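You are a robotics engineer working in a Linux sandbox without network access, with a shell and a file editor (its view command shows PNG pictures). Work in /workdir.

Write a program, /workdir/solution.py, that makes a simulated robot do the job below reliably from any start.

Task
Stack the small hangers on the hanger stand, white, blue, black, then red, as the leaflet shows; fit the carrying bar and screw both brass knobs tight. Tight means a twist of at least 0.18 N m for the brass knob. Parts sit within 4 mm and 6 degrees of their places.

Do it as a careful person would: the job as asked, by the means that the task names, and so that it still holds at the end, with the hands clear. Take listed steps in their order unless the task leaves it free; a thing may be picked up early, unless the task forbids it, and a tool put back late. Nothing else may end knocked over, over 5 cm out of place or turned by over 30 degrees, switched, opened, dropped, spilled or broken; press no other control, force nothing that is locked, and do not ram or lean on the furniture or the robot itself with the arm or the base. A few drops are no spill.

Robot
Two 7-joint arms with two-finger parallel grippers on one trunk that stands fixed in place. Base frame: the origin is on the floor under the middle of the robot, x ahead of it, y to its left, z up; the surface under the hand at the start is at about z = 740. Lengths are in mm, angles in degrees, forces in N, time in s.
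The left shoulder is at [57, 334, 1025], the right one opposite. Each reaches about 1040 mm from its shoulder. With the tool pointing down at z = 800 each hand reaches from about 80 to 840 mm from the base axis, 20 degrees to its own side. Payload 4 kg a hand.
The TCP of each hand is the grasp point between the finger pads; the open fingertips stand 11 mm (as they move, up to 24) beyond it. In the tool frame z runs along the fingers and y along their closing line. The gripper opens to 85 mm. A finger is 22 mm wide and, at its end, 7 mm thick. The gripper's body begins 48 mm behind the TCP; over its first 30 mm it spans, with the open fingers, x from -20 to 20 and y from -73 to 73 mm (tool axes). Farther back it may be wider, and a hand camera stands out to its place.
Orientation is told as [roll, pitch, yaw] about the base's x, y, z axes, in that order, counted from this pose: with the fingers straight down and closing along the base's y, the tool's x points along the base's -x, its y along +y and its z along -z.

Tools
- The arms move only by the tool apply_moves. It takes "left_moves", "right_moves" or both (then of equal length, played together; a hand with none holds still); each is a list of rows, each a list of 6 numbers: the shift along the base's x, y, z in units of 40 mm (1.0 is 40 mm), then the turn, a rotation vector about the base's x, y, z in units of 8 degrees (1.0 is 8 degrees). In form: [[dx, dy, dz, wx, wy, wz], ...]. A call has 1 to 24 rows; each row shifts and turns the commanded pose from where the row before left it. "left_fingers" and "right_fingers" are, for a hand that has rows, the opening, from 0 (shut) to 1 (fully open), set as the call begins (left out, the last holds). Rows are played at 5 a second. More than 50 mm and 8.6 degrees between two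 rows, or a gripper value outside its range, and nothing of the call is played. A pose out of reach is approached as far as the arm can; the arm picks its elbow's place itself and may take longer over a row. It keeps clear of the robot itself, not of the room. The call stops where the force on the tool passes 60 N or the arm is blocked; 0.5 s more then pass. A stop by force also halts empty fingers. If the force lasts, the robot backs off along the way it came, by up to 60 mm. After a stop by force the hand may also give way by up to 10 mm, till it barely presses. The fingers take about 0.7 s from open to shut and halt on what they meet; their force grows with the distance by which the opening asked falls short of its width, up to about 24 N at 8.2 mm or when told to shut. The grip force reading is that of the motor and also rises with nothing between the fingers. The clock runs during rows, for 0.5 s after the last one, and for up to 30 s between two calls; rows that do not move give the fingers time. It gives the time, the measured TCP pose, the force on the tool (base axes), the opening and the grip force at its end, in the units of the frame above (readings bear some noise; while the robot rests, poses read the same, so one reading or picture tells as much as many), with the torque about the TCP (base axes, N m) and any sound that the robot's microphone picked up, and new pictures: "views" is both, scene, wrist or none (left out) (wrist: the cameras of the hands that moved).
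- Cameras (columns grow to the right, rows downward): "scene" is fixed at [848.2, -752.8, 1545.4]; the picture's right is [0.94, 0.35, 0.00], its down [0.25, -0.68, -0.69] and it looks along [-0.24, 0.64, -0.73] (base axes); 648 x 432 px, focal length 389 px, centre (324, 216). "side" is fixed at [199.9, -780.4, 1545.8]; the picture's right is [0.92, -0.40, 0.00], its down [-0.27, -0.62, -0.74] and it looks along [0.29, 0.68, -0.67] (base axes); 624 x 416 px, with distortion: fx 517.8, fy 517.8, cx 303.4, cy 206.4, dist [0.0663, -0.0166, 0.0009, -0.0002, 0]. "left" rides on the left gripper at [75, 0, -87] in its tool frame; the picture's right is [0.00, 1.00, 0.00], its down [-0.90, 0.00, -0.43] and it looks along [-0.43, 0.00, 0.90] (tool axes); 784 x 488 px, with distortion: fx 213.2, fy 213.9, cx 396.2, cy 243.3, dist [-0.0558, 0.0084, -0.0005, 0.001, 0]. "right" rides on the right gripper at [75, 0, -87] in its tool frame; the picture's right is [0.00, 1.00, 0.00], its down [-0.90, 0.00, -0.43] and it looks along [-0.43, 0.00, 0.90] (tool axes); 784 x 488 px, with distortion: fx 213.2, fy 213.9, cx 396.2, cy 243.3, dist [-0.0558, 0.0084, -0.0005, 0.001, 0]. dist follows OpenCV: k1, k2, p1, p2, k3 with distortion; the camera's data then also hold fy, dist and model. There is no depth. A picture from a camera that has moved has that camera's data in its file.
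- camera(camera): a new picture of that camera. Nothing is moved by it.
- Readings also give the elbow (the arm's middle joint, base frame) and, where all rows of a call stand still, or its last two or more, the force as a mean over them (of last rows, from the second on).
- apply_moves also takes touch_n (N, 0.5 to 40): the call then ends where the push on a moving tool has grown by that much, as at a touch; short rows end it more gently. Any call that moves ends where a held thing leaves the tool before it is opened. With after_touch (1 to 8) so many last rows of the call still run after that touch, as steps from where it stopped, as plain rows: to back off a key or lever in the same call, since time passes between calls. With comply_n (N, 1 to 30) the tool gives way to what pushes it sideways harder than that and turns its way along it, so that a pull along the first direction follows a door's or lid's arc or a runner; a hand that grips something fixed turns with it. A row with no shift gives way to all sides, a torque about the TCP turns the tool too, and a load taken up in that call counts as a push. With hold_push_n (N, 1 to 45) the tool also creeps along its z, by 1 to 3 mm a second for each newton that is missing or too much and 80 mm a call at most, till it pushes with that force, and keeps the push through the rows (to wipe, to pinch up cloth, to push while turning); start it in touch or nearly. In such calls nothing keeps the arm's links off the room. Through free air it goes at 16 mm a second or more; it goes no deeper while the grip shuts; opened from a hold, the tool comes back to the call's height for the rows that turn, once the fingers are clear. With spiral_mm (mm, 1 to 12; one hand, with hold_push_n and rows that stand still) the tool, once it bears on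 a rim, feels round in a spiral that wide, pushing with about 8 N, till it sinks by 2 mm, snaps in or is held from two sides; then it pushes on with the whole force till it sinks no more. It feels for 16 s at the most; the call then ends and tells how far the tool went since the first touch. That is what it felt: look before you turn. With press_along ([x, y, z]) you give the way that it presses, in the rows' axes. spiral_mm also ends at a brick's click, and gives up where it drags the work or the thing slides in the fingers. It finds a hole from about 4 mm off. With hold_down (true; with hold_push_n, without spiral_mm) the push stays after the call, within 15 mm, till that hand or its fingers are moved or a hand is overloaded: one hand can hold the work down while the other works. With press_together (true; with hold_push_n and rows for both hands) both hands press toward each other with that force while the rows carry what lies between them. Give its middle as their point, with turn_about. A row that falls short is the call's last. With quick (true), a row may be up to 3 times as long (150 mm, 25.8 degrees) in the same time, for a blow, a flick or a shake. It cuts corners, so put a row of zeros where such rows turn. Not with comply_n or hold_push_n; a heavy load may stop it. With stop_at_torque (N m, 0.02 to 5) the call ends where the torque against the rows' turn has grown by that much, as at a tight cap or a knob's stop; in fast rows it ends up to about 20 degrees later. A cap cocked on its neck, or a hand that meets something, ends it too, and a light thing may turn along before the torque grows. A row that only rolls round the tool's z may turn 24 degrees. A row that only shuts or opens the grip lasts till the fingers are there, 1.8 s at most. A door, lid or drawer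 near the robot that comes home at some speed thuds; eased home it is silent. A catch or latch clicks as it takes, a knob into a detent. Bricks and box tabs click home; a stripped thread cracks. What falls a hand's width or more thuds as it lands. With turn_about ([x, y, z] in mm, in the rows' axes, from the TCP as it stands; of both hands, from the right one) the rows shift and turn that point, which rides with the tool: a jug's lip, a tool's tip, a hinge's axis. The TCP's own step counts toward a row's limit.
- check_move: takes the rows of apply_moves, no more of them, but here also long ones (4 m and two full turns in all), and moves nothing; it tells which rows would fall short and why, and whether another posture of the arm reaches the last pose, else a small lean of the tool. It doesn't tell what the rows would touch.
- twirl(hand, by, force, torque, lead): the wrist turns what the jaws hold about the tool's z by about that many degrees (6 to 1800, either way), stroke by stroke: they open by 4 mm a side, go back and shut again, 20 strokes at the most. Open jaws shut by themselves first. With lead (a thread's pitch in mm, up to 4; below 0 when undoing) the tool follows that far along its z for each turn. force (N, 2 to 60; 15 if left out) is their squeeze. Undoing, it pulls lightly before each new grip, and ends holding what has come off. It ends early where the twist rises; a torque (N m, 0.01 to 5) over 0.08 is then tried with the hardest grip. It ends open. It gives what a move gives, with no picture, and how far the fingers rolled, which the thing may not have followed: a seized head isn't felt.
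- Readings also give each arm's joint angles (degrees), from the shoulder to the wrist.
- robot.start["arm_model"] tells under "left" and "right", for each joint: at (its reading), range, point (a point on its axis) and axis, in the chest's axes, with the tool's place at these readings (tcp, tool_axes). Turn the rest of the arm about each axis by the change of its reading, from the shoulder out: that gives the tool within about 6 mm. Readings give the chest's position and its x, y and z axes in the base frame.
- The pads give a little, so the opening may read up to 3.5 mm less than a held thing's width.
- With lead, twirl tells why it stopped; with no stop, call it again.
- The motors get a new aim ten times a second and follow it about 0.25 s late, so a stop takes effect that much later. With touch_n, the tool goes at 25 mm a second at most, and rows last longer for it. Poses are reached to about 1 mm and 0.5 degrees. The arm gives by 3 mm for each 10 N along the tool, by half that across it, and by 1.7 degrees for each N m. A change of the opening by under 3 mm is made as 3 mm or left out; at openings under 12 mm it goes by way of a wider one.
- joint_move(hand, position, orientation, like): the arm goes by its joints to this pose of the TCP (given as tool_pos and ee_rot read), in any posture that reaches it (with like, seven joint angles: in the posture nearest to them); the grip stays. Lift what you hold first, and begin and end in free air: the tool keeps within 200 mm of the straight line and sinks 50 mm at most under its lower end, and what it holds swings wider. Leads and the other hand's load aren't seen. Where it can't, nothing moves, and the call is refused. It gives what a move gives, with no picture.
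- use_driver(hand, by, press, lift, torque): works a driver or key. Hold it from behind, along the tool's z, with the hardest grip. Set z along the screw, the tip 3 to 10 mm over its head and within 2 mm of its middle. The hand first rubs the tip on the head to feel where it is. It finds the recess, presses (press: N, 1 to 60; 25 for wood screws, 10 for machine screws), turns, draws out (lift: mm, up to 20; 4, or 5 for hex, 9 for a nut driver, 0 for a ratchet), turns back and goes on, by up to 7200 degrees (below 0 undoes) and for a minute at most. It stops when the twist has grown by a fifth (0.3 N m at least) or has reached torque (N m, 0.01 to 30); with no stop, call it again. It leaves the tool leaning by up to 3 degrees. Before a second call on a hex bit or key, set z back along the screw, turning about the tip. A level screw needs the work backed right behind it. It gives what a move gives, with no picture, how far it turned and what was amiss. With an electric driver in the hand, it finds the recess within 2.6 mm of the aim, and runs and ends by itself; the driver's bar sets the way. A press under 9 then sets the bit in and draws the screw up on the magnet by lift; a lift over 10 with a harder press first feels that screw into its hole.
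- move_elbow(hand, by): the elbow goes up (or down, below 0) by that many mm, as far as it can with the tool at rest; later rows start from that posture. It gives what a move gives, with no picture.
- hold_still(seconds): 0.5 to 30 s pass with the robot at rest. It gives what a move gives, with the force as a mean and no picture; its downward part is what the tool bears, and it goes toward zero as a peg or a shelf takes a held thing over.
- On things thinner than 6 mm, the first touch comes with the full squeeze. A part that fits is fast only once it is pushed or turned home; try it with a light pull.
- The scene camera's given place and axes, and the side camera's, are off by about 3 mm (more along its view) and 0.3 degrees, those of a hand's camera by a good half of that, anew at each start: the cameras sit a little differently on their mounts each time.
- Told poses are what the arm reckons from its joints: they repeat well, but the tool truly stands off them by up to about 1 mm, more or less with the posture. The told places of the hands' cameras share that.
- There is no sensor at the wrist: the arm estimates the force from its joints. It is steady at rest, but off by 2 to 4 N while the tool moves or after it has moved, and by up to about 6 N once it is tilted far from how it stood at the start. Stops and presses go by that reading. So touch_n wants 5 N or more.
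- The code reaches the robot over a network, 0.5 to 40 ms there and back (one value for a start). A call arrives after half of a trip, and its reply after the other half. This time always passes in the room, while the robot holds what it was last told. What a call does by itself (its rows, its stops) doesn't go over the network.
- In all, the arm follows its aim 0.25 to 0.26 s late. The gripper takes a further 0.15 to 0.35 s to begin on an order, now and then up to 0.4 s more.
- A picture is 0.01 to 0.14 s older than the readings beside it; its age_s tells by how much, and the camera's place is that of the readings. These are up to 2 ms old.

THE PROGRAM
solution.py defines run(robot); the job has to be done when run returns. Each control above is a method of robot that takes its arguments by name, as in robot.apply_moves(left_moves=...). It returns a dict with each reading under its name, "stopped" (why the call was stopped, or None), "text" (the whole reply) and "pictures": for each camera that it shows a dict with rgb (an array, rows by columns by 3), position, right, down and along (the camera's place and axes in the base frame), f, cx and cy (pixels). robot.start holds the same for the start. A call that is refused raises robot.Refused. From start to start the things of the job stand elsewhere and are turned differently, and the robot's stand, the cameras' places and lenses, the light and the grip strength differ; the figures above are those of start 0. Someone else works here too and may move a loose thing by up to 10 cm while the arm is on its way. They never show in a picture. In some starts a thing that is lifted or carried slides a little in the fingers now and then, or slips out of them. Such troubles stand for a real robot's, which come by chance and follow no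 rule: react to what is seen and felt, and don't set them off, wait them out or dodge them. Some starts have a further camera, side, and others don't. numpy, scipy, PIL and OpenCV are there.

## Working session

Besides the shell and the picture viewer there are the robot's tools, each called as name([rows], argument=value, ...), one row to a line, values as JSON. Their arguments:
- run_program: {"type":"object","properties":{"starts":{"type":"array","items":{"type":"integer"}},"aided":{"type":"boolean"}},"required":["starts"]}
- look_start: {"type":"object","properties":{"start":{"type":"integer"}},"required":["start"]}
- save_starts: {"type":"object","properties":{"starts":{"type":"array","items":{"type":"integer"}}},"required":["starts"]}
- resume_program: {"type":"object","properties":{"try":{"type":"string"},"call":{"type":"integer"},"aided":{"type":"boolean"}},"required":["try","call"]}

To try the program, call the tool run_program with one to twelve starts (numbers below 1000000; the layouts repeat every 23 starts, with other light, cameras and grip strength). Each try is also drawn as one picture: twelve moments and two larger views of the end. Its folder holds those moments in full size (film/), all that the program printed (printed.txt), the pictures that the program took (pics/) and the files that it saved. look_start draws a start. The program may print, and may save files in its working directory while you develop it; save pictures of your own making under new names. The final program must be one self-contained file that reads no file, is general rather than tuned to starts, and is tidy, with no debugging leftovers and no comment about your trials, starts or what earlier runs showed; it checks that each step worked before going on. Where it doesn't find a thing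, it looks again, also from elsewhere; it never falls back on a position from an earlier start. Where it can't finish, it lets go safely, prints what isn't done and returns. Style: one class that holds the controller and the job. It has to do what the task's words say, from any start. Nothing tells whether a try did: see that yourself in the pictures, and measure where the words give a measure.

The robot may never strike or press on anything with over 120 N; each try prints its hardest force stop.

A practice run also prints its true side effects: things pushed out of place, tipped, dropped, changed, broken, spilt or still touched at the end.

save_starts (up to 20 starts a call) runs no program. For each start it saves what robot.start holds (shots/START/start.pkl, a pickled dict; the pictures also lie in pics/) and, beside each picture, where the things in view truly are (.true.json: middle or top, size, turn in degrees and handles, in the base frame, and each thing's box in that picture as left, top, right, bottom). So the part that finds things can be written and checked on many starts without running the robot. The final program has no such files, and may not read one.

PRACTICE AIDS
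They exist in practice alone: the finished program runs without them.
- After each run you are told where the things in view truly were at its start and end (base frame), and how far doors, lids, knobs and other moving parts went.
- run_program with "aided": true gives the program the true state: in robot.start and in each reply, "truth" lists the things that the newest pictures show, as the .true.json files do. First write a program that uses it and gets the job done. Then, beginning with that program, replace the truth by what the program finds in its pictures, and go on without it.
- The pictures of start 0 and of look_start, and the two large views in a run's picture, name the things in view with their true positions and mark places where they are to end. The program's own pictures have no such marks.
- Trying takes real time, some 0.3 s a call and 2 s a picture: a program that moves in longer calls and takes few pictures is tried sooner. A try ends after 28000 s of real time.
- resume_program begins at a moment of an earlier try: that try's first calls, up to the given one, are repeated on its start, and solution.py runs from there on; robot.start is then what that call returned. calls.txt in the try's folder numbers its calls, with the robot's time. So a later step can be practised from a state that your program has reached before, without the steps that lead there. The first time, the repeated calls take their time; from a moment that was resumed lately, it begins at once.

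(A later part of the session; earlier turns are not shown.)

```bash
cd /workdir; wc -l src/*; cat mk.sh; cat tmp/sub.py; cat src/a_head.py src/a_init.py src/b_geom.py
```

```text
   56 src/a_head.py
   21 src/a_init.py
  116 src/b_geom.py
  284 src/c_see.py
  194 src/d_move.py
  110 src/e_plan.py
  193 src/f_find.py
  418 src/g_job.py
    4 src/z_run.py
 1396 total
#!/bin/bash
cd /workdir; cat src/[a-y]_*.py > solution.py
if [ "$1" = final ]; then cat src/z_run.py >> solution.py; else cat tmp/dbg.py "$@" >> solution.py; fi
python3 -m py_compile solution.py && wc -l solution.py
def sub(f,a,b):
    f='/workdir/'+f; s=open(f).read(); assert s.count(a)==1,(f,a,s.count(a)); open(f,'w').write(s.replace(a,b))
def method(f,name,new):
    import re
    f='/workdir/'+f; s=open(f).read()
    m=re.search(r'^(    @\w+\n)?    def %s\(.*?(?=^    def |^    @|^    # ---|\Z)'%name,s,re.S|re.M); assert m,name
    tail=m.end()==len(s)
    open(f,'w').write(s[:m.start()]+(new.strip('\n')+('\n' if tail else '\n\n') if new.strip() else '')+s[m.end():])
"""Builds the hanger caddy: four hangers on the stand, the carrying bar, two brass knobs screwed tight.

Lengths are in mm and angles in degrees. A frame is a 4 x 4 matrix. A hand's pose is the vector
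(x, y, z, roll, pitch, yaw), with the yaw unwrapped. A part's frame has its origin on the underside, midway
between the posts, holes or corners, x along that line and y toward the hook or the stand's apex.
"""
import itertools

import cv2
import numpy as np
from scipy import fft
from scipy.spatial.transform import Rotation

HANDS = ('left', 'right')
HANGERS = ('white', 'blue', 'black', 'red')
KNOBS = ('first knob', 'second knob')
ORDER = HANGERS + ('bar',) + KNOBS
TRIES = 7                       # for each part

TABLE = 740.0
POST = 122.0                    # posts, holes and hanger corners lie this far from the middle
PLATE, SHOULDER, STUD = 20.0, 95.0, 121.0       # heights on the stand
PITCH, THREAD = 1.25, 1900      # of the studs, and the least turn by which a knob can reach the bar
TWIST = 0.3                     # N m, asked of the wrist so that the knob is sure to get its 0.18
HEIGHT = {'hanger': 10.0, 'bar': 13.0, 'knob': 23.0, 'stand': PLATE}
MIDDLE = {'hanger': (0, 40, 5), 'bar': (0, 0, 6.5), 'knob': (0, 0, 11)}
KNOB_LIES = {0: 11.0, 47: 14.0, 85: 13.5, 180: 12.0}       # the leans at which a knob can rest, and its middle's height

CELL = 3.0                      # of the map of the table
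MAP_X, MAP_Y = np.arange(200, 1010, CELL), np.arange(-660, 780, CELL)

# The mix of red, green and blue (in units of the table's) that is higher inside a part than around it.
CONTRAST = {'white': (0, 0, 1), 'blue': (-1, 0, .6), 'black': (-1, 0, 0), 'red': (1, -1.6, 0),
            'wood': (0, -1, 0), 'brass': (.4, .4, -1.2), 'steel': (0, .5, .5), 'bore': (-1, -1, 0)}
ANY = (0, 0, 0)                 # for an edge that may have any contrast

# Edges of a fully open finger pad that the hand's camera sees, in the tool frame.
PAD_EDGES = np.array([[(9.7, 47.5, 10), (9.7, 44, 10)], [(7, 42, 10), (-6, 42.1, 10)],
                      [(-11, 42.8, 4), (-11, 42.8, -24)], [(-10.6, 43.5, -25.9), (-10.6, 45.5, -25.9)]])
# How far a fitted frame may stray: shifts along and turns about x, y and z.
ON_TABLE, TIPPED, PROPPED = (8, 8, 1.5, .15, .15, 4), (8, 8, 1, 3, 3, 15), (10, 10, 15, 8, 8, 6)
IN_HAND = {'hanger': (6, .5, 1, .7, 1.5, .7), 'bar': (6, .5, 1, 1, 1.5, .7), 'knob': (.5, .3, 4, .3, 1, .1)}

TIP = 23.5                      # the fingertips stand this far beyond the TCP when they hold something
OPENING = {'hanger': 28.0, 'bar': 38.0, 'knob': 44.0, 'stand': 36.0}    # of the fingers, to take a part or let it go
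WIDTH = {'hanger': 8.0, 'bar': 26.0, 'knob': 28.0}
SIDE = {'left': 1, 'right': -1}
# The hand behind its fingers, as balls (x, y, z, radius) in the tool frame.
HAND_BALLS = np.array([(81, 0, -99, 21), (58, 30, -155, 22), (58, -30, -155, 22), (-50, 10, -100, 24),
                       (-50, -10, -100, 24), (0, 30, -62, 24), (0, -30, -62, 24), (0, 0, -90, 42), (0, 0, -150, 46),
                       (0, 0, -230, 48), (0, 0, -310, 55)], float)


class Caddy:
    """The controller and the job."""

    def __init__(self, robot):
        self.robot, self.last = robot, robot.start
        self.shapes = self.make_shapes()
        self.mount = {}             # each hand's camera in its tool frame
        self.lens = {}              # and its last view, for its optics
        self.where = {}             # frames of the things that lie or stand somewhere
        self.seated = {}            # frames, in the stand's, of the parts that were seen in their seats
        self.tight = set()          # the knobs that are screwed home
        self.load = None            # the name of the part in a hand and its frame in the tool's
        self.wall = 520.0           # at the table's left end; taken to be near till it is seen
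        self.tried = []             # the (part, hand, grip) of each pick that was begun
        self.setbacks = []          # the part that was due each time something went wrong
        self.troubles = (RuntimeError, ValueError, LookupError, robot.Refused)
        self.shoulder, self.links = {}, {}
        for hand in HANDS:
            model = robot.start['arm_model'][hand]
            joints = np.array([model['point'][1], model['point'][3], model['point'][5], model['tcp']])
            self.shoulder[hand] = robot.start['chest position'] + joints[0] @ np.array(robot.start['chest axes'])
            self.links[hand] = np.linalg.norm(np.diff(joints, axis=0), axis=1)
        self.grips = {kind: self.make_grips(kind) for kind in WIDTH}

    # ------------------------------------------------------------------ frames and shapes

    @staticmethod
    def frame(x=0.0, y=0.0, z=0.0, roll=0.0, pitch=0.0, yaw=0.0):
        f = np.eye(4)
        f[:3, :3] = Rotation.from_euler('xyz', [roll, pitch, yaw], degrees=True).as_matrix()
        f[:3, 3] = x, y, z
        return f

    @classmethod
    def tool(cls, pose):
        """The tool's frame at a hand pose."""
        return cls.frame(*pose) @ np.diag([-1.0, 1.0, -1.0, 1.0])

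    @staticmethod
    def poses_of(tools):
        """The hand poses of tool frames, with the yaw still wrapped."""
        turns = Rotation.from_matrix(tools[..., :3, :3].reshape(-1, 3, 3) * (-1, 1, -1))
        return np.c_[tools[..., :3, 3].reshape(-1, 3), turns.as_euler('xyz', degrees=True)]

    @staticmethod
    def place(f, points):
        return np.asarray(points, float) @ f[:3, :3].T + f[:3, 3]

    @staticmethod
    def heading(f):
        return np.degrees(np.arctan2(f[1, 0], f[0, 0]))

    @staticmethod
    def lean(f):
        return np.degrees(np.arccos(np.clip(f[2, 2], -1, 1)))

    @staticmethod
    def wrap(angle):
        return (angle + 180) % 360 - 180

    @staticmethod
    def kind(name):
        return 'hanger' if name in HANGERS else 'knob' if name in KNOBS else name

    @staticmethod
    def colour(name):
        return name if name in HANGERS else 'brass' if name in KNOBS else 'steel' if name == 'stud' else 'wood'

    def level_pivot(self, name, f):
        """The frame, in a part's, that sits at its middle and is level when the part is at f."""
        pivot = self.frame(*MIDDLE.get(self.kind(name), ()))
        pivot[:3, :3] = f[:3, :3].T @ self.frame(yaw=self.heading(f))[:3, :3]
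        return pivot

    def knob_at(self, place, lean, yaw):
        """The frame of a knob that rests at a place with this lean toward the heading `yaw`."""
        return self.frame(*place[:2, 3], place[2, 3] + KNOB_LIES[lean], 0, lean, yaw) @ self.frame(z=-KNOB_LIES[0])

    @classmethod
    def make_shapes(cls):
        """For each kind of part: its flat outline (rim, normals, distance field) and its round bodies."""
        def arc(x, y, r, start, end):
            a = np.radians(np.linspace(start, end, 2 + int(abs(end - start) / 15)))
            return np.c_[x + r * np.cos(a), y + r * np.sin(a)]

        def body(x, *profile):
            return np.concatenate([np.c_[arc(x, 0, r, 0, 360), np.full(26, z)] for r, z in profile])

        outlines = {
            'hanger': [np.r_[arc(POST, 0, 17, -90, 66), [(19.7, 64.4), (4, 78), (4, 90)], arc(0, 114, 24, -40, 200),
                             [(-19.5, 103.6), (-15.4, 105.1)], arc(0, 114, 16, 200, -35), [(-4, 94.3), (-4, 78), (-19.7, 64.4)],
                             arc(-POST, 0, 17, 114, 270)],
                       np.r_[arc(POST, 0, 9, 66, -90), arc(-POST, 0, 9, 270, 114), [(-19.5, 56), (19.5, 56)]]],
            'bar': [np.array([(138, -12.8), (138, 12.8), (-138, 12.8), (-138, -12.8)]),
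                    arc(POST, 0, 5, 360, 15), arc(-POST, 0, 5, 360, 15)],
            'stand': [np.r_[arc(133, -16, 10, -90, 0), [(143, 20), (30, 82), (-30, 82), (-143, 20)],
                            arc(-133, -16, 10, 180, 270)]],
            'knob': [arc(0, 0, 14, 0, 345)],
            'stud': [arc(0, 0, 4, 0, 345)],
            'leaflet': [np.array([(210, 0), (210, 200), (-210, 200), (-210, 0.0)])]}
        bodies = {'stand': [body(x, (r, low), (r, high)) for x in (POST, -POST)
                            for r, low, high in ((8, PLATE, SHOULDER - 2), (4, SHOULDER, STUD))],
                  'knob': [body(0, (9, 0), (9, 4.8)),
                           body(0, (14, 4.8), (14, 16.8), (13.2, 19.2), (11, 21), (7.5, 22.3), (3, 22.9))],
                  'stud': [body(0, (4, 0), (4, 12), (3, 13))]}
        shapes = {}
        for kind, loops in outlines.items():
            rim, normals = [], []
            for loop in loops:
                for a, b in zip(loop, np.roll(loop, -1, 0)):
                    length = np.linalg.norm(b - a)
                    n = max(1, round(length))
                    rim.append(a + (np.arange(n)[:, None] + .5) / n * (b - a))
                    normals.append(np.tile([b[1] - a[1], a[0] - b[0]], (n, 1)) / length)
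            solid = np.zeros((1001, 1001), np.uint8)
            cv2.fillPoly(solid, [np.round((loop[:, ::-1] + 250) * 32).astype(np.int32) for loop in loops], 1, shift=4)
            field = (cv2.distanceTransform(1 - solid, cv2.DIST_L2, 5) - cv2.distanceTransform(solid, cv2.DIST_L2, 5)) / 2
            shapes[kind] = dict(rim=np.concatenate(rim), normals=np.concatenate(normals), field=field,
                                bodies=bodies.get(kind, []))
        shapes['knob']['bore'] = body(0, (4.4, 0))
        return shapes

    def flat_distance(self, kind, xy):
        """How far points lie outside a part's outline, in its own plane."""
        near = np.clip(xy, -250, 250)
        i = np.round((near + 250) * 2).astype(int)
        return self.shapes[kind]['field'][i[..., 0], i[..., 1]] + np.abs(xy - near).max(-1)

    def distance(self, name, f, points):
        """About how far points lie from the part with frame f; below 0 inside it."""
        p, kind = (points - f[:3, 3]) @ f[:3, :3], self.kind(name)
        x, y, z = p[..., 0], p[..., 1], p[..., 2]
        if kind == 'leaflet':
            return np.maximum.reduce([.45 * z - .89 * y, np.abs(x) - 215, z - 270])
        d = np.maximum(self.flat_distance(kind, p[..., :2]), np.maximum(-z, z - HEIGHT[kind]))
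        if kind == 'stand':
            r = np.hypot(np.abs(x) - POST, y)
            d = np.minimum.reduce([d, np.maximum(r - 8, z - SHOULDER), np.maximum(r - 4, z - STUD)])
        return d
```

```bash
cd /workdir; cat src/c_see.py src/d_move.py
```

```text
    # ------------------------------------------------------------------ seeing

    @staticmethod
    def project(view, points):
        """Pixel coordinates of points; far outside the picture for those behind or beside the camera."""
        c = (points - view['frame'][:3, 3]) @ view['frame'][:3, :3]
        depth = np.maximum(c[..., 2], 1e-3)
        x, y = np.clip(c[..., 0] / depth, -4, 4), np.clip(c[..., 1] / depth, -4, 4)
        k1, k2, p1, p2, k3 = view['dist']
        r2 = x * x + y * y
        k = 1 + r2 * (k1 + r2 * (k2 + r2 * k3))
        return np.stack([view['f'] * (x * k + 2 * p1 * x * y + p2 * (r2 + 2 * x * x)) + view['cx'],
                         view['fy'] * (y * k + p1 * (r2 + 2 * y * y) + 2 * p2 * x * y) + view['cy']], -1)

    @staticmethod
    def sample(image, uv, how=cv2.INTER_LINEAR):
        uv = np.clip(uv, -9, 9999).astype(np.float32)
        return cv2.remap(image, uv[..., 0], uv[..., 1], how)

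    @staticmethod
    def camera_frame(picture):
        f = np.eye(4)
        f[:3] = np.c_[picture['right'], picture['down'], picture['along'], picture['position']]
        return f

    @staticmethod
    def read_pose(reply, hand):
        return np.r_[reply[hand + '_tool_pos'], reply[hand + '_ee_rot']].astype(float)

    @staticmethod
    def free_pixels(lens, size, gap):
        """1 where the gripper doesn't hide the scene from its own camera."""
        free = np.zeros(size, np.uint8)
        free[3:-3, 3:-3] = 1
        inner = .0041 * gap
        half = np.array([(inner - .015, .07), (inner + .15, .07), (inner + .19, .29), (1.4 * inner + .38, .29),
                         (1.9, 1.2), (0, 1.2), (0, .6), (1.25 * inner - .015, .6), (inner - .015, .25)])
        for side in (1, -1):
            cv2.fillPoly(free, [np.int32(half * (side * lens['f'], lens['fy']) + (lens['cx'], lens['cy']))], 0)
        return free

    def shows(self, view, points):
        """Which points fall on the view's usable pixels."""
        height, width = view['free'].shape
        u, v = np.clip(self.project(view, points).round(), 0, (width - 1, height - 1)).astype(int).reshape(-1, 2).T
        return view['free'][v, u].reshape(points.shape[:-1]) > 0

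    def in_sight(self, view, points, others, margin=2):
        """Which points the view shows, with none of the other things in the way."""
        ray = view['frame'][:3, 3] - points
        reach = np.linalg.norm(ray, axis=1)[:, None]
        sight = points[:, None] + (ray / reach)[:, None] * np.minimum(np.arange(4, 260, 3), reach)[..., None]
        clear = self.shows(view, points)
        for name, f in others.items():
            clear &= self.distance(name, f, sight).min(1) > margin
        return clear

    def make_view(self, reply, hand):
        """A hand's picture with its camera frame, its colours in units of the table's, and its usable pixels."""
        view = {k: v for k, v in reply['pictures'][hand].items() if k in ('f', 'fy', 'cx', 'cy', 'dist')}
        view['tool'] = self.tool(self.read_pose(reply, hand))
        view['frame'] = view['tool'] @ self.mount[hand]
        rgb = reply['pictures'][hand]['rgb'].astype(np.float32) + 8
        view['free'] = self.free_pixels(view, rgb.shape[:2], reply[hand + '_finger_gap'])
        cells = self.cells(0)[20:-45, 45:-85]
        ray = view['frame'][:3, 3] - cells
        seen = self.shows(view, cells) & (ray[..., 2] > .35 * np.linalg.norm(ray, axis=-1))
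        table = self.sample(rgb, self.project(view, cells))[seen] if seen.sum() > 500 else rgb[view['free'] > 0]
        view['rgb'] = cv2.GaussianBlur(rgb / np.median(table, 0), (0, 0), .6)
        return view

    @staticmethod
    def cells(height):
        """The points of the map, so high over the table."""
        return np.stack(np.broadcast_arrays(MAP_X[:, None], MAP_Y, TABLE + height), -1)

    def tones(self, view, points):
        """How the lightness, red and blue that a view shows at a grid of points differ from the table's."""
        log = np.log(self.sample(view['rgb'], self.project(view, points)) + 1e-5)
        return np.stack([log.mean(-1), log[..., 0] - log[..., 1], log[..., 2] - log[..., 1]], -1)

    @staticmethod
    def likeness(tone, colour):
        """From 0 to 1, how much tones look like a colour."""
        def ramp(v, low, high):
            return np.clip((v - low) / (high - low), 0, 1)

        light, red, blue = np.moveaxis(tone, -1, 0)
        like = {'red': ramp(red, .25, .42), 'blue': ramp(blue - red, .55, .85), 'brass': ramp(-blue, .25, .55),
                'white': ramp(np.minimum(light + blue - red, 3 * light + .3), .25, .55),
                'paper': ramp(blue - red, .12, .28)}
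        like['black'] = ramp(1.5 * blue - light - 2 * red, .5, .9) * (1 - like['blue'])
        like['wood'] = ramp(2 * red + 1.6 * blue - light, .28, .5) * (1 - like['red']) * (1 - like['blue'])
        return like[colour]

    def flatten(self, view, height):
        """The view laid on the map: its tones with the uneven light taken out, and each cell's weight."""
        if height not in view:
            cells = self.cells(height)
            ray = view['frame'][:3, 3] - cells
            reach = np.linalg.norm(ray, axis=-1)
            seen = self.shows(view, cells) & (ray[..., 2] > .35 * reach)
            tone = self.tones(view, cells)
            bare = np.float32(seen * np.exp(-((tone / (.35, .07, .1)) ** 2).sum(-1)))
            light = cv2.blur(tone * bare[..., None], (41, 41)) / (cv2.blur(bare, (41, 41))[..., None] + .03)
            view[height] = tone - light, seen * (200 * ray[..., 2] / reach ** 2) ** 3
        return view[height]

    def colour_map(self, views, colour, height=9):
        """For each cell of the map: 1 where it shows this colour, -1 where it doesn't, 0 where it isn't seen."""
        maps = [self.flatten(view, height) for view in views]
        return (sum((2 * self.likeness(tone, colour) - 1) * weight for tone, weight in maps)
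                / (sum(weight for _, weight in maps) + 1e-5))

    def match(self, kind, evidence, allowed=None, headings=None):
        """The flat frame at which a part's outline best explains the map, and how well (1 at best)."""
        if headings is None:
            headings = {'knob': [0], 'bar': range(-180, 0, 3)}.get(kind, range(-180, 180, 3))
        n = {'knob': 10, 'leaflet': 78}.get(kind, 55)
        grid = np.stack(np.meshgrid(*[np.arange(n, -n - 1, -1) * CELL] * 2, indexing='ij'), -1)
        size = [fft.next_fast_len(s + n, True) for s in evidence.shape]
        spectrum = fft.rfft2(np.float32(evidence), size)
        best = (-1, None)
        for heading in headings:
            xy = grid @ self.frame(yaw=heading)[:2, :2]
            d = self.flat_distance(kind, xy)
            used = xy[..., 1] < (20 if kind == 'leaflet' else np.inf)
            inside, outside = used & (d < 0) & (d > -15), used & (d > 5) & (d < 14)
            pattern = np.float32(inside / inside.sum() - outside / outside.sum()) / 2
            score = fft.irfft2(spectrum * fft.rfft2(pattern, size), size)[n:n + len(MAP_X), n:n + len(MAP_Y)]
            score = score if allowed is None else score * allowed
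            i, j = np.unravel_index(score.argmax(), score.shape)
            if score[i, j] > best[0]:
                best = (score[i, j], self.frame(MAP_X[i], MAP_Y[j], TABLE, yaw=heading))
        return best[1], best[0]

    def hull_edges(self, view, f, body, bodies):
        """Points on the silhouette of a convex body among others (in its frame), and their normals in the picture."""
        uv = self.project(view, self.place(f, body))
        ring = cv2.convexHull(np.float32(uv), returnPoints=False).ravel()
        points, normals = [], []
        for a, b in zip(ring, np.roll(ring, -1)):
            step = uv[b] - uv[a]
            length = np.linalg.norm(step) + 1e-6
            n = int(np.clip(length / 2 + .7, 0, 40))
            points.append(body[a] + (np.arange(n)[:, None] + .5) / max(n, 1) * (body[b] - body[a]))
            normals.append(np.tile([step[1], -step[0]], (n, 1)) / length)
        points, normals = np.concatenate(points), np.concatenate(normals)
        for hull in (cv2.convexHull(np.float32(self.project(view, self.place(f, other)))) for other in bodies):
            outer = [cv2.pointPolygonTest(hull, tuple(p), True) < .5 for p in self.project(view, self.place(f, points))]
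            points, normals = points[outer], normals[outer]
        return points, normals

    def visible_edges(self, name, f, view, others):
        """The part's edges that the view shows: points in its frame, normals in the picture, colour contrast."""
        kind, colour = self.kind(name), self.colour(name)
        shape, eye = self.shapes[kind], (view['frame'][:3, 3] - f[:3, 3]) @ f[:3, :3]
        flat = kind not in ('knob', 'stud')
        groups = [(*self.hull_edges(view, f, body, [] if flat else shape['bodies']), ANY if flat else CONTRAST[colour])
                  for body in shape['bodies']]
        if kind == 'knob' and eye[2] < -.35 * np.linalg.norm(eye):
            groups.append((*self.hull_edges(view, f, shape['bore'], []), CONTRAST['bore']))
        if flat:
            rim, out = shape['rim'], shape['normals']
            hole = (np.hypot(np.abs(rim[:, 0]) - POST, rim[:, 1]) < 6) & (kind == 'bar')
            facing = ((eye[:2] - rim) * out).sum(1) > 0
            at_foot = (facing & (colour != 'white')) == (eye[2] > 0)
            rims = [(True, np.where(at_foot, 0, HEIGHT[kind]), CONTRAST[colour])]
            if kind == 'bar':       # its shine can make it lighter or darker than what lies behind it
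                rims = [(facing | (eye[2] > 0), HEIGHT[kind], ANY), (facing | (eye[2] < 0), 0, ANY)]
            for part, z, contrast in rims:
                points = np.c_[rim, np.broadcast_to(z, len(rim))]
                along = np.c_[-out[:, 1], out[:, 0], np.zeros(len(out))]
                step = self.project(view, self.place(f, points + along / 2)) - self.project(view, self.place(f, points))
                length = np.linalg.norm(step, axis=1) + 1e-9
                normals = step[:, ::-1] * (-1, 1) * np.sign(eye[2]) / length[:, None]
                part = part & (np.diff(np.cumsum(np.minimum(length * (1 + hole), 2)) // 2, prepend=0) > 0)  # evenly in pixels
                groups.append((points[part], normals[part], contrast))
        points, normals = (np.concatenate([g[i] for g in groups]) for i in (0, 1))
        contrast = np.concatenate([np.tile(np.float32(g[2]), (len(g[0]), 1)) for g in groups])
        world = self.place(f, points)
        keep = self.in_sight(view, world, others)
        if flat:
            keep &= self.in_sight(view, world, {name: f}, -1)
        return points[keep], normals[keep], contrast[keep]

    def edge_offsets(self, view, uv, normals, contrast, radius):
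        """How far along each normal the picture's edge lies from the model's, in pixels, and how clear it is."""
        t = np.arange(-2 * radius - 2, 2 * radius + 2.1, .5)
        colours = self.sample(view['rgb'], uv[:, None] + t[:, None] * normals[:, None], cv2.INTER_CUBIC)
        drop = colours[:, :-3] - colours[:, 3:]
        t = t[:-3] + .75
        strength = np.where(contrast.any(1)[:, None], (drop * contrast[:, None]).sum(-1),
                            np.linalg.norm(drop * (1, 1, 1.4), axis=-1) / 2)
        left, mid, right = strength[:, :-2], strength[:, 1:-1], strength[:, 2:]
        peak = (mid >= left) & (mid > right)
        k = (peak * np.sqrt(np.clip(mid, 0, .25)) * np.exp(-(t[1:-1] / radius) ** 2 / 2)).argmax(1)
        left, mid, right, peak = (a[np.arange(len(k)), k] for a in (left, mid, right, peak))
        offset = t[k + 1] + .25 * (right - left) / np.maximum(2 * mid - left - right, 1e-6) * peak
        return offset, peak * np.clip((mid - .02) / .06, 0, 1)

    def align(self, views, edges, start, prior, spread, pivot=np.eye(4), radii=(5, 4, 3, 2, 1.5, 1.5, 1.5)):
        """Moves a frame till the model's edges lie on the pictures'.

        edges(frame, view) gives the edges. The frame stays within about `spread` (three shifts and three turns
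        in the axes of `pivot`, which rides on it) of `prior`. Returns it, the count of edges that agree and their share.
        """
        to_pivot, from_pivot = pivot, np.linalg.inv(pivot)
        nudges = [to_pivot @ self.frame(*d) @ from_pivot for d in np.eye(6) * .1]
        f, found, agree, total = start, None, 0, 0
        for step, radius in enumerate(radii):
            if step % 3 == 0:
                found = [(view, *edges(f, view)) for view in views]
            rows, offsets, clear = [np.zeros((0, 6))], [np.zeros(0)], [np.zeros(0)]
            for view, points, normals, contrast in found:
                if len(points):
                    uv = self.project(view, self.place(f, points))
                    moved = np.stack([self.project(view, self.place(f @ n, points)) for n in nudges], 1)
                    rows.append(((moved - uv[:, None]) * normals[:, None]).sum(-1) / .1)
                    offset, weight = self.edge_offsets(view, uv, normals, contrast, radius)
                    offsets.append(offset)
                    clear.append(weight)
            rows, offsets, clear = np.concatenate(rows), np.concatenate(offsets), np.concatenate(clear)
            off = from_pivot @ np.linalg.inv(prior) @ f @ to_pivot
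            off = np.r_[off[:3, 3], Rotation.from_matrix(off[:3, :3]).as_rotvec(degrees=True)]
            rows, off = np.c_[rows, np.ones(len(rows))], np.r_[off, 0]      # blur makes things look fatter or thinner
            stiff, change, rest = 1 / np.square((*spread, .6)), None, offsets
            for scale in (radius, radius / 2, radius / 3):
                w = clear / (1 + (rest / scale) ** 2) ** 2 / 2
                change = np.linalg.solve(rows.T @ (rows * w[:, None]) + np.diag(stiff), rows.T @ (w * offsets) - stiff * off)
                rest = offsets - rows @ change
            f = f @ to_pivot @ self.frame(*change[:6]) @ from_pivot
            agree, total = (clear * np.exp(-(rest / 1.2) ** 4)).sum(), len(rest)
        return f, agree, agree / max(total, 1)

    @staticmethod
    def merit(result):
        _, count, share = result
        return count * share ** .3

    def fit(self, name, prior, views, spread, starts=None, ignore=(), along=True, **how):
        """The best of the alignments of a part that begin at `starts`: its frame, and the count and share of edges."""
        def edges(f, view):
            riders = {part: f @ seat for part, seat in self.seated.items() if name == 'stand'}
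            others = {**self.where, **riders, **view.get('load', {})}
            return self.visible_edges(name, f, view, {k: v for k, v in others.items() if k not in (name, *ignore)})

        how.setdefault('pivot', self.level_pivot(name, prior))
        fits = []
        for start in starts or [prior]:
            fits.append(self.align(views, edges, start, prior, spread, **how))
            if fits[-1][2] > .95:
                break
        best = max(fits, key=self.merit)
        if name != 'bar' or not along or best[2] > .9:
            return best
        how['radii'] = (3, 2, 1.5, 1.5)         # only its ends and holes tell the bar's place along itself
        fits += [self.align(views, edges, best[0] @ self.frame(x), prior @ self.frame(x), spread, **how)
                 for x in range(-36, 37, 3)]
        return max(fits, key=lambda r: r[1] * (1 - .5 / max(r[2], .01))
                   - 3 * np.log1p((np.linalg.inv(prior) @ r[0])[0, 3] ** 2 / 4))

    def calibrate(self, hand, replies):
        """Finds where the hand's camera really sits, from its pictures of the open finger pads."""
        def edges(f, view):
            points, normals = [], []
            for side in (1, -1):
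                for a, b in PAD_EDGES * (1, side, 1):
                    step = np.diff(self.project(view, self.place(f, [a, b])), axis=0)[0]
                    points.append(np.linspace(a, b, 10))
                    normals.append(np.tile(step[::-1] * (-side, side) / np.linalg.norm(step), (10, 1)))
            return np.concatenate(points), np.concatenate(normals), np.tile(np.float32([-.5, -.5, 0]), (80, 1))

        told = np.mean([np.linalg.inv(self.tool(self.read_pose(r, hand))) @ self.camera_frame(r['pictures'][hand])
                        for r in replies], 0)
        told[:3, :3] = Rotation.from_matrix(told[:3, :3]).as_matrix()
        self.mount[hand] = told
        views = [dict(self.make_view(r, hand), frame=told) for r in replies]
        fits = [self.align(views, edges, self.frame(x, y), np.eye(4), (4, 4, 4, .01, .01, .01))
                for x, y in itertools.product((0, -3, 3), repeat=2)]
        shift, _, share = max(fits, key=lambda result: result[1])
        if share > .4:
            self.mount[hand] = np.linalg.inv(shift) @ told

    # ------------------------------------------------------------------ moving

    def call(self, control, **arguments):
        self.last = getattr(self.robot, control)(**arguments)
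        return self.last['stopped']

    def posture(self, hand, poses):
        """With the elbow up: the arm's unused length, the wrist's bend, and its twist (unwrapped like the yaw)."""
        upper, fore, reach = self.links[hand]
        axes = Rotation.from_euler('xyz', poses[:, 3:], degrees=True).as_matrix()
        camera, back = -axes[:, :, 0], axes[:, :, 2]
        arm = poses[:, :3] + back * reach - self.shoulder[hand]
        length = np.linalg.norm(arm, axis=1)[:, None]
        along = arm / length
        up = (0, 0, 1) - along * along[:, 2:]
        foot = (upper ** 2 - fore ** 2 + length ** 2) / 2 / length
        rise = np.sqrt(np.maximum(upper ** 2 - foot ** 2, 0))
        forearm = (arm - foot * along - rise * up / np.linalg.norm(up, axis=1)[:, None]) / fore
        bend = np.degrees(np.arccos(np.clip(-(forearm * back).sum(1), -1, 1)))
        twist = np.degrees(np.arctan2((np.cross(forearm, camera) * back).sum(1), (forearm * camera).sum(1)))
        rough = poses[:, 5] + 180 - np.degrees(np.arctan2(arm[:, 1], arm[:, 0]))
        return upper + fore - length[:, 0], bend, -SIDE[hand] * (rough + self.wrap(twist - rough))

    def unwrapped(self, hand, poses, twist=0.0):
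        """The same poses, with the yaw on the turn at which the last joint stands nearest to `twist`."""
        poses = np.array(poses, float)
        flat = poses.reshape(-1, 6)
        flat[:, 5] += 360 * SIDE[hand] * np.round((self.posture(hand, flat)[2] - twist) / 360)
        return poses

    def pose(self, hand):
        return self.unwrapped(hand, self.read_pose(self.last, hand), self.last[hand + '_joint angles'][6])

    def pose_for(self, hand, tool):
        return self.unwrapped(hand, self.poses_of(tool)[0])

    def strain(self, hand, poses):
        """How awkward poses are for the arm: 0 when easy, 1 at the most that it should be asked."""
        spare, bend, twist = self.posture(hand, poses)
        outward = 140 if hand == 'left' else 155        # the elbow swings out as the last joint nears its end
        to_other = np.linalg.norm(poses[:, :2] - self.parked(HANDS[hand == 'left'])[:2], axis=1)
        return np.max([0 * spare, (48 - spare) / 40, (spare - 420) / 40, (42 - bend) / 20, (bend - 97) / 15,
                       (twist - outward + 50) / 50, (-twist - 105) / 50, (330 - to_other) / 100], 0)

    def room(self, poses, gap, skip=(), load=None):
        """For each pose, the least distance of the hand and its load from the things around and the wall."""
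        tip = np.interp(gap, (0, 34, 60, 85), (24, 23.4, 19.5, 11))
        balls = [(x, side * y, z, 0) for x in (-11, -4, 4, 11) for y in (gap / 2, gap / 2 + 7)
                 for z in (tip, tip - 14) for side in (1, -1)]
        balls += [(0, side * y, z, r) for side in (1, -1)
                  for y, z, r in ((gap / 2 + 9, tip - 32, 11), (gap / 3 + 27, tip - 50, 16), (gap / 4 + 40, -48, 16))]
        balls = np.r_[balls, HAND_BALLS]
        if load:
            kind = self.kind(load[0])
            rim = self.shapes[kind]['rim'][::8]
            for z in (0, HEIGHT[kind]):
                balls = np.r_[balls, np.c_[self.place(load[1], np.c_[rim, np.full(len(rim), z)]), np.zeros(len(rim))]]
        axes = Rotation.from_euler('xyz', poses[:, 3:], degrees=True).as_matrix() * (-1, 1, -1)
        points = poses[:, None, :3] + balls[:, :3] @ axes.transpose(0, 2, 1)
        d = np.minimum(self.wall - points[..., 1], 8 * (points[..., 2] - balls[:, 3] - TABLE) + balls[:, 3])
        for name, f in self.where.items():
            if name not in skip:
                d = np.minimum(d, self.distance(name, f, points) - (8 if name == 'leaflet' else 0))
        return (d - balls[:, 3]).min(1)

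    @staticmethod
    def steps(path, length, angle):
        """Poses along a path, at most so far apart."""
        poses = [path[0]]
        for a, b in zip(path, path[1:]):
            n = int(np.ceil(max(np.linalg.norm(b[:3] - a[:3]) / length, np.linalg.norm(b[3:] - a[3:]) / angle, 1e-6)))
            poses += [a + (b - a) * (i + 1) / n for i in range(n)]
        return np.array(poses)

    def rows(self, poses):
        turns = Rotation.from_euler('xyz', poses[:, 3:], degrees=True)
        return np.c_[np.diff(poses[:, :3], axis=0) / 40, (turns[1:] * turns[:-1].inv()).as_rotvec(degrees=True) / 8].tolist()

    def move(self, hand, *path, pace=40, gap=None, rest=0, **how):
        """Moves through the poses in straight lines. Returns whether a touch ended it."""
        rows = self.rows(self.steps([self.pose(hand), *path], pace, 8)) if path else []
        rows += [[0.0] * 6] * rest
        if gap is not None:
            how[hand + '_fingers'] = gap / 85
        for i in range(0, len(rows), 24):
            stopped = self.call('apply_moves', **{hand + '_moves': rows[i:i + 24]}, **how)
            if stopped and 'touch_n' in how and 'as was asked' in stopped:
                return True
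            if stopped:
                raise RuntimeError(f'the {hand} arm stopped: {stopped}')
        return False

    def shifted(self, hand, x=0.0, y=0.0, z=0.0):
        return self.pose(hand) + (x, y, z, 0, 0, 0)

    def settle(self, hand, pose):
        """Comes down to a pose in two steps, so that the second takes out the error of the first."""
        self.move(hand, pose + (0, 0, 4, 0, 0, 0), pace=15, rest=1)
        self.move(hand, pose, pace=15, rest=1)
        if (np.abs(pose - self.pose(hand)) > (2, 2, 3, 1.5, 1.5, 1)).any():
            raise RuntimeError(f'the {hand} hand does not reach its aim')

    def grip(self, hand, gap):
        self.move(hand, gap=gap, rest=5)
        return self.last[hand + '_finger_gap']

    def holds(self, hand):
        return self.load is not None and self.last[hand + '_finger_gap'] > WIDTH[self.kind(self.load[0])] - 4

    def route(self, hand, goal, gap):
        """Poses that lead to the goal within the arm's reach and clear of everything."""
        start = self.pose(hand)
        ends = np.array([start, goal])
        at_ends = self.room(ends, gap, load=self.load) - 2
        limit = max(1.1, self.strain(hand, ends).max() + .05)

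        def above(pose, z, inward):
            toward = self.shoulder[hand][:2] - pose[:2]
            return np.r_[pose[:2] + toward * inward / np.linalg.norm(toward), max(z, pose[2]), pose[3:]]

        def trouble(path):
            poses = self.steps(path, 12, 5)
            away = np.linalg.norm(poses[:, None, :2] - ends[:, :2], axis=-1)
            margin = np.minimum((at_ends + away / 4).min(1), 32 if self.load else 15)
            overboard = max(0, min(330, *ends[:, 0]) - poses[:, 0].min()) if self.load else 0
            return (np.maximum(self.strain(hand, poses) - limit, 0).max() * 100 + overboard / 50
                    + np.maximum((margin - self.room(poses, gap, load=self.load)) / np.maximum(margin, 8), 0).max() * 8)

        def in_reach(path):
            return 'fall short' not in self.robot.check_move(**{hand + '_moves': self.rows(self.steps(path, 250, 60))})['text']

        paths = [[start, goal]]
        for z, a, b in itertools.product((850, 925, 980), (0, 50, 130), (0, 50, 130)):
            paths.append([start, above(start, z, a), above(goal, z, b), goal])
            for x, y in ((520, 250), (450, 100)):
                turn = (x, SIDE[hand] * y, max(z, 925))
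                paths.append(paths[-1][:2] + [np.r_[turn, start[3:]], np.r_[turn, goal[3:]]] + paths[-1][-2:])
        second_best = []
        for path in sorted(paths, key=lambda p: len(self.steps(p, 20, 4))):
            bad = trouble(path)
            if bad == 0 and in_reach(path):
                return path[1:]
            if 0 < bad < 5:
                second_best.append((bad, path))
        for _, path in sorted(second_best, key=lambda option: option[0]):
            if in_reach(path):
                return path[1:]
        raise RuntimeError(f'there is no clear way for the {hand} hand')

    def travel(self, hand, goal, gap=None):
        """Takes a hand to a pose in free air, after the other one has made way."""
        other = HANDS[hand == 'left']
        if np.linalg.norm(self.pose(other)[:3] - self.parked(other)[:3]) > 50:
            self.park(other)
        self.follow(hand, goal, gap)

    def follow(self, hand, goal, gap):
        """Goes the route in short legs, minding the elbow between them."""
        for _ in range(2):
            path = self.route(hand, goal, max(self.last[hand + '_finger_gap'], gap or 0))
            poses = self.steps([self.pose(hand), *path], 30 if self.load else 40, 7.5)[1:]
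            for leg in np.array_split(poses, (len(poses) + 7) // 8):
                self.move(hand, *leg, pace=45, gap=gap, rest=1)
                self.mind_elbow(hand)
            if (np.abs(goal - self.pose(hand)) < (8, 8, 8, 3, 3, 3)).all():
                return
        raise RuntimeError(f'the {hand} hand does not reach its aim')

    def parked(self, hand):
        y = min(470, self.wall - 105) if hand == 'left' else -480
        return self.unwrapped(hand, (290, y, 1080, 0, 0, 190 * SIDE[hand]))

    def mind_elbow(self, hand):
        """Brings the elbow up when it has drifted sideways, and turns back a shoulder that is wound round."""
        pose, joints, elbow = self.pose(hand), self.last[hand + '_joint angles'], self.last[hand + '_elbow']
        twist = self.posture(hand, pose[None])[2][0]
        x, y, _ = self.place(self.tool(pose), (0, 0, -self.links[hand][2])) - self.shoulder[hand]
        aside = (elbow - self.shoulder[hand]) @ (-y, x, 0) / np.hypot(x, y)
        if min(abs(joints[0]), abs(joints[2])) > 70 and abs(twist) < 160 and pose[2] > 980 and not self.load:
            self.call('joint_move', hand=hand, position=list(pose[:3]), orientation=list(self.wrap(pose[3:])),
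                      like=[0, 0, 0, joints[3], 0, joints[5], twist])
        elif abs(aside) > 90 or aside > 30 and elbow[1] > self.wall - 190:
            self.call('move_elbow', hand=hand, by=150)

    def park(self, hand):
        self.follow(hand, self.parked(hand), 30)

    def look(self, hand):
        self.move(hand, rest=1, views='wrist')
        if self.load and not self.holds(hand):
            raise RuntimeError(f'the {self.load[0]} has left the hand')
        self.lens[hand] = self.make_view(self.last, hand)
        return self.lens[hand]
```

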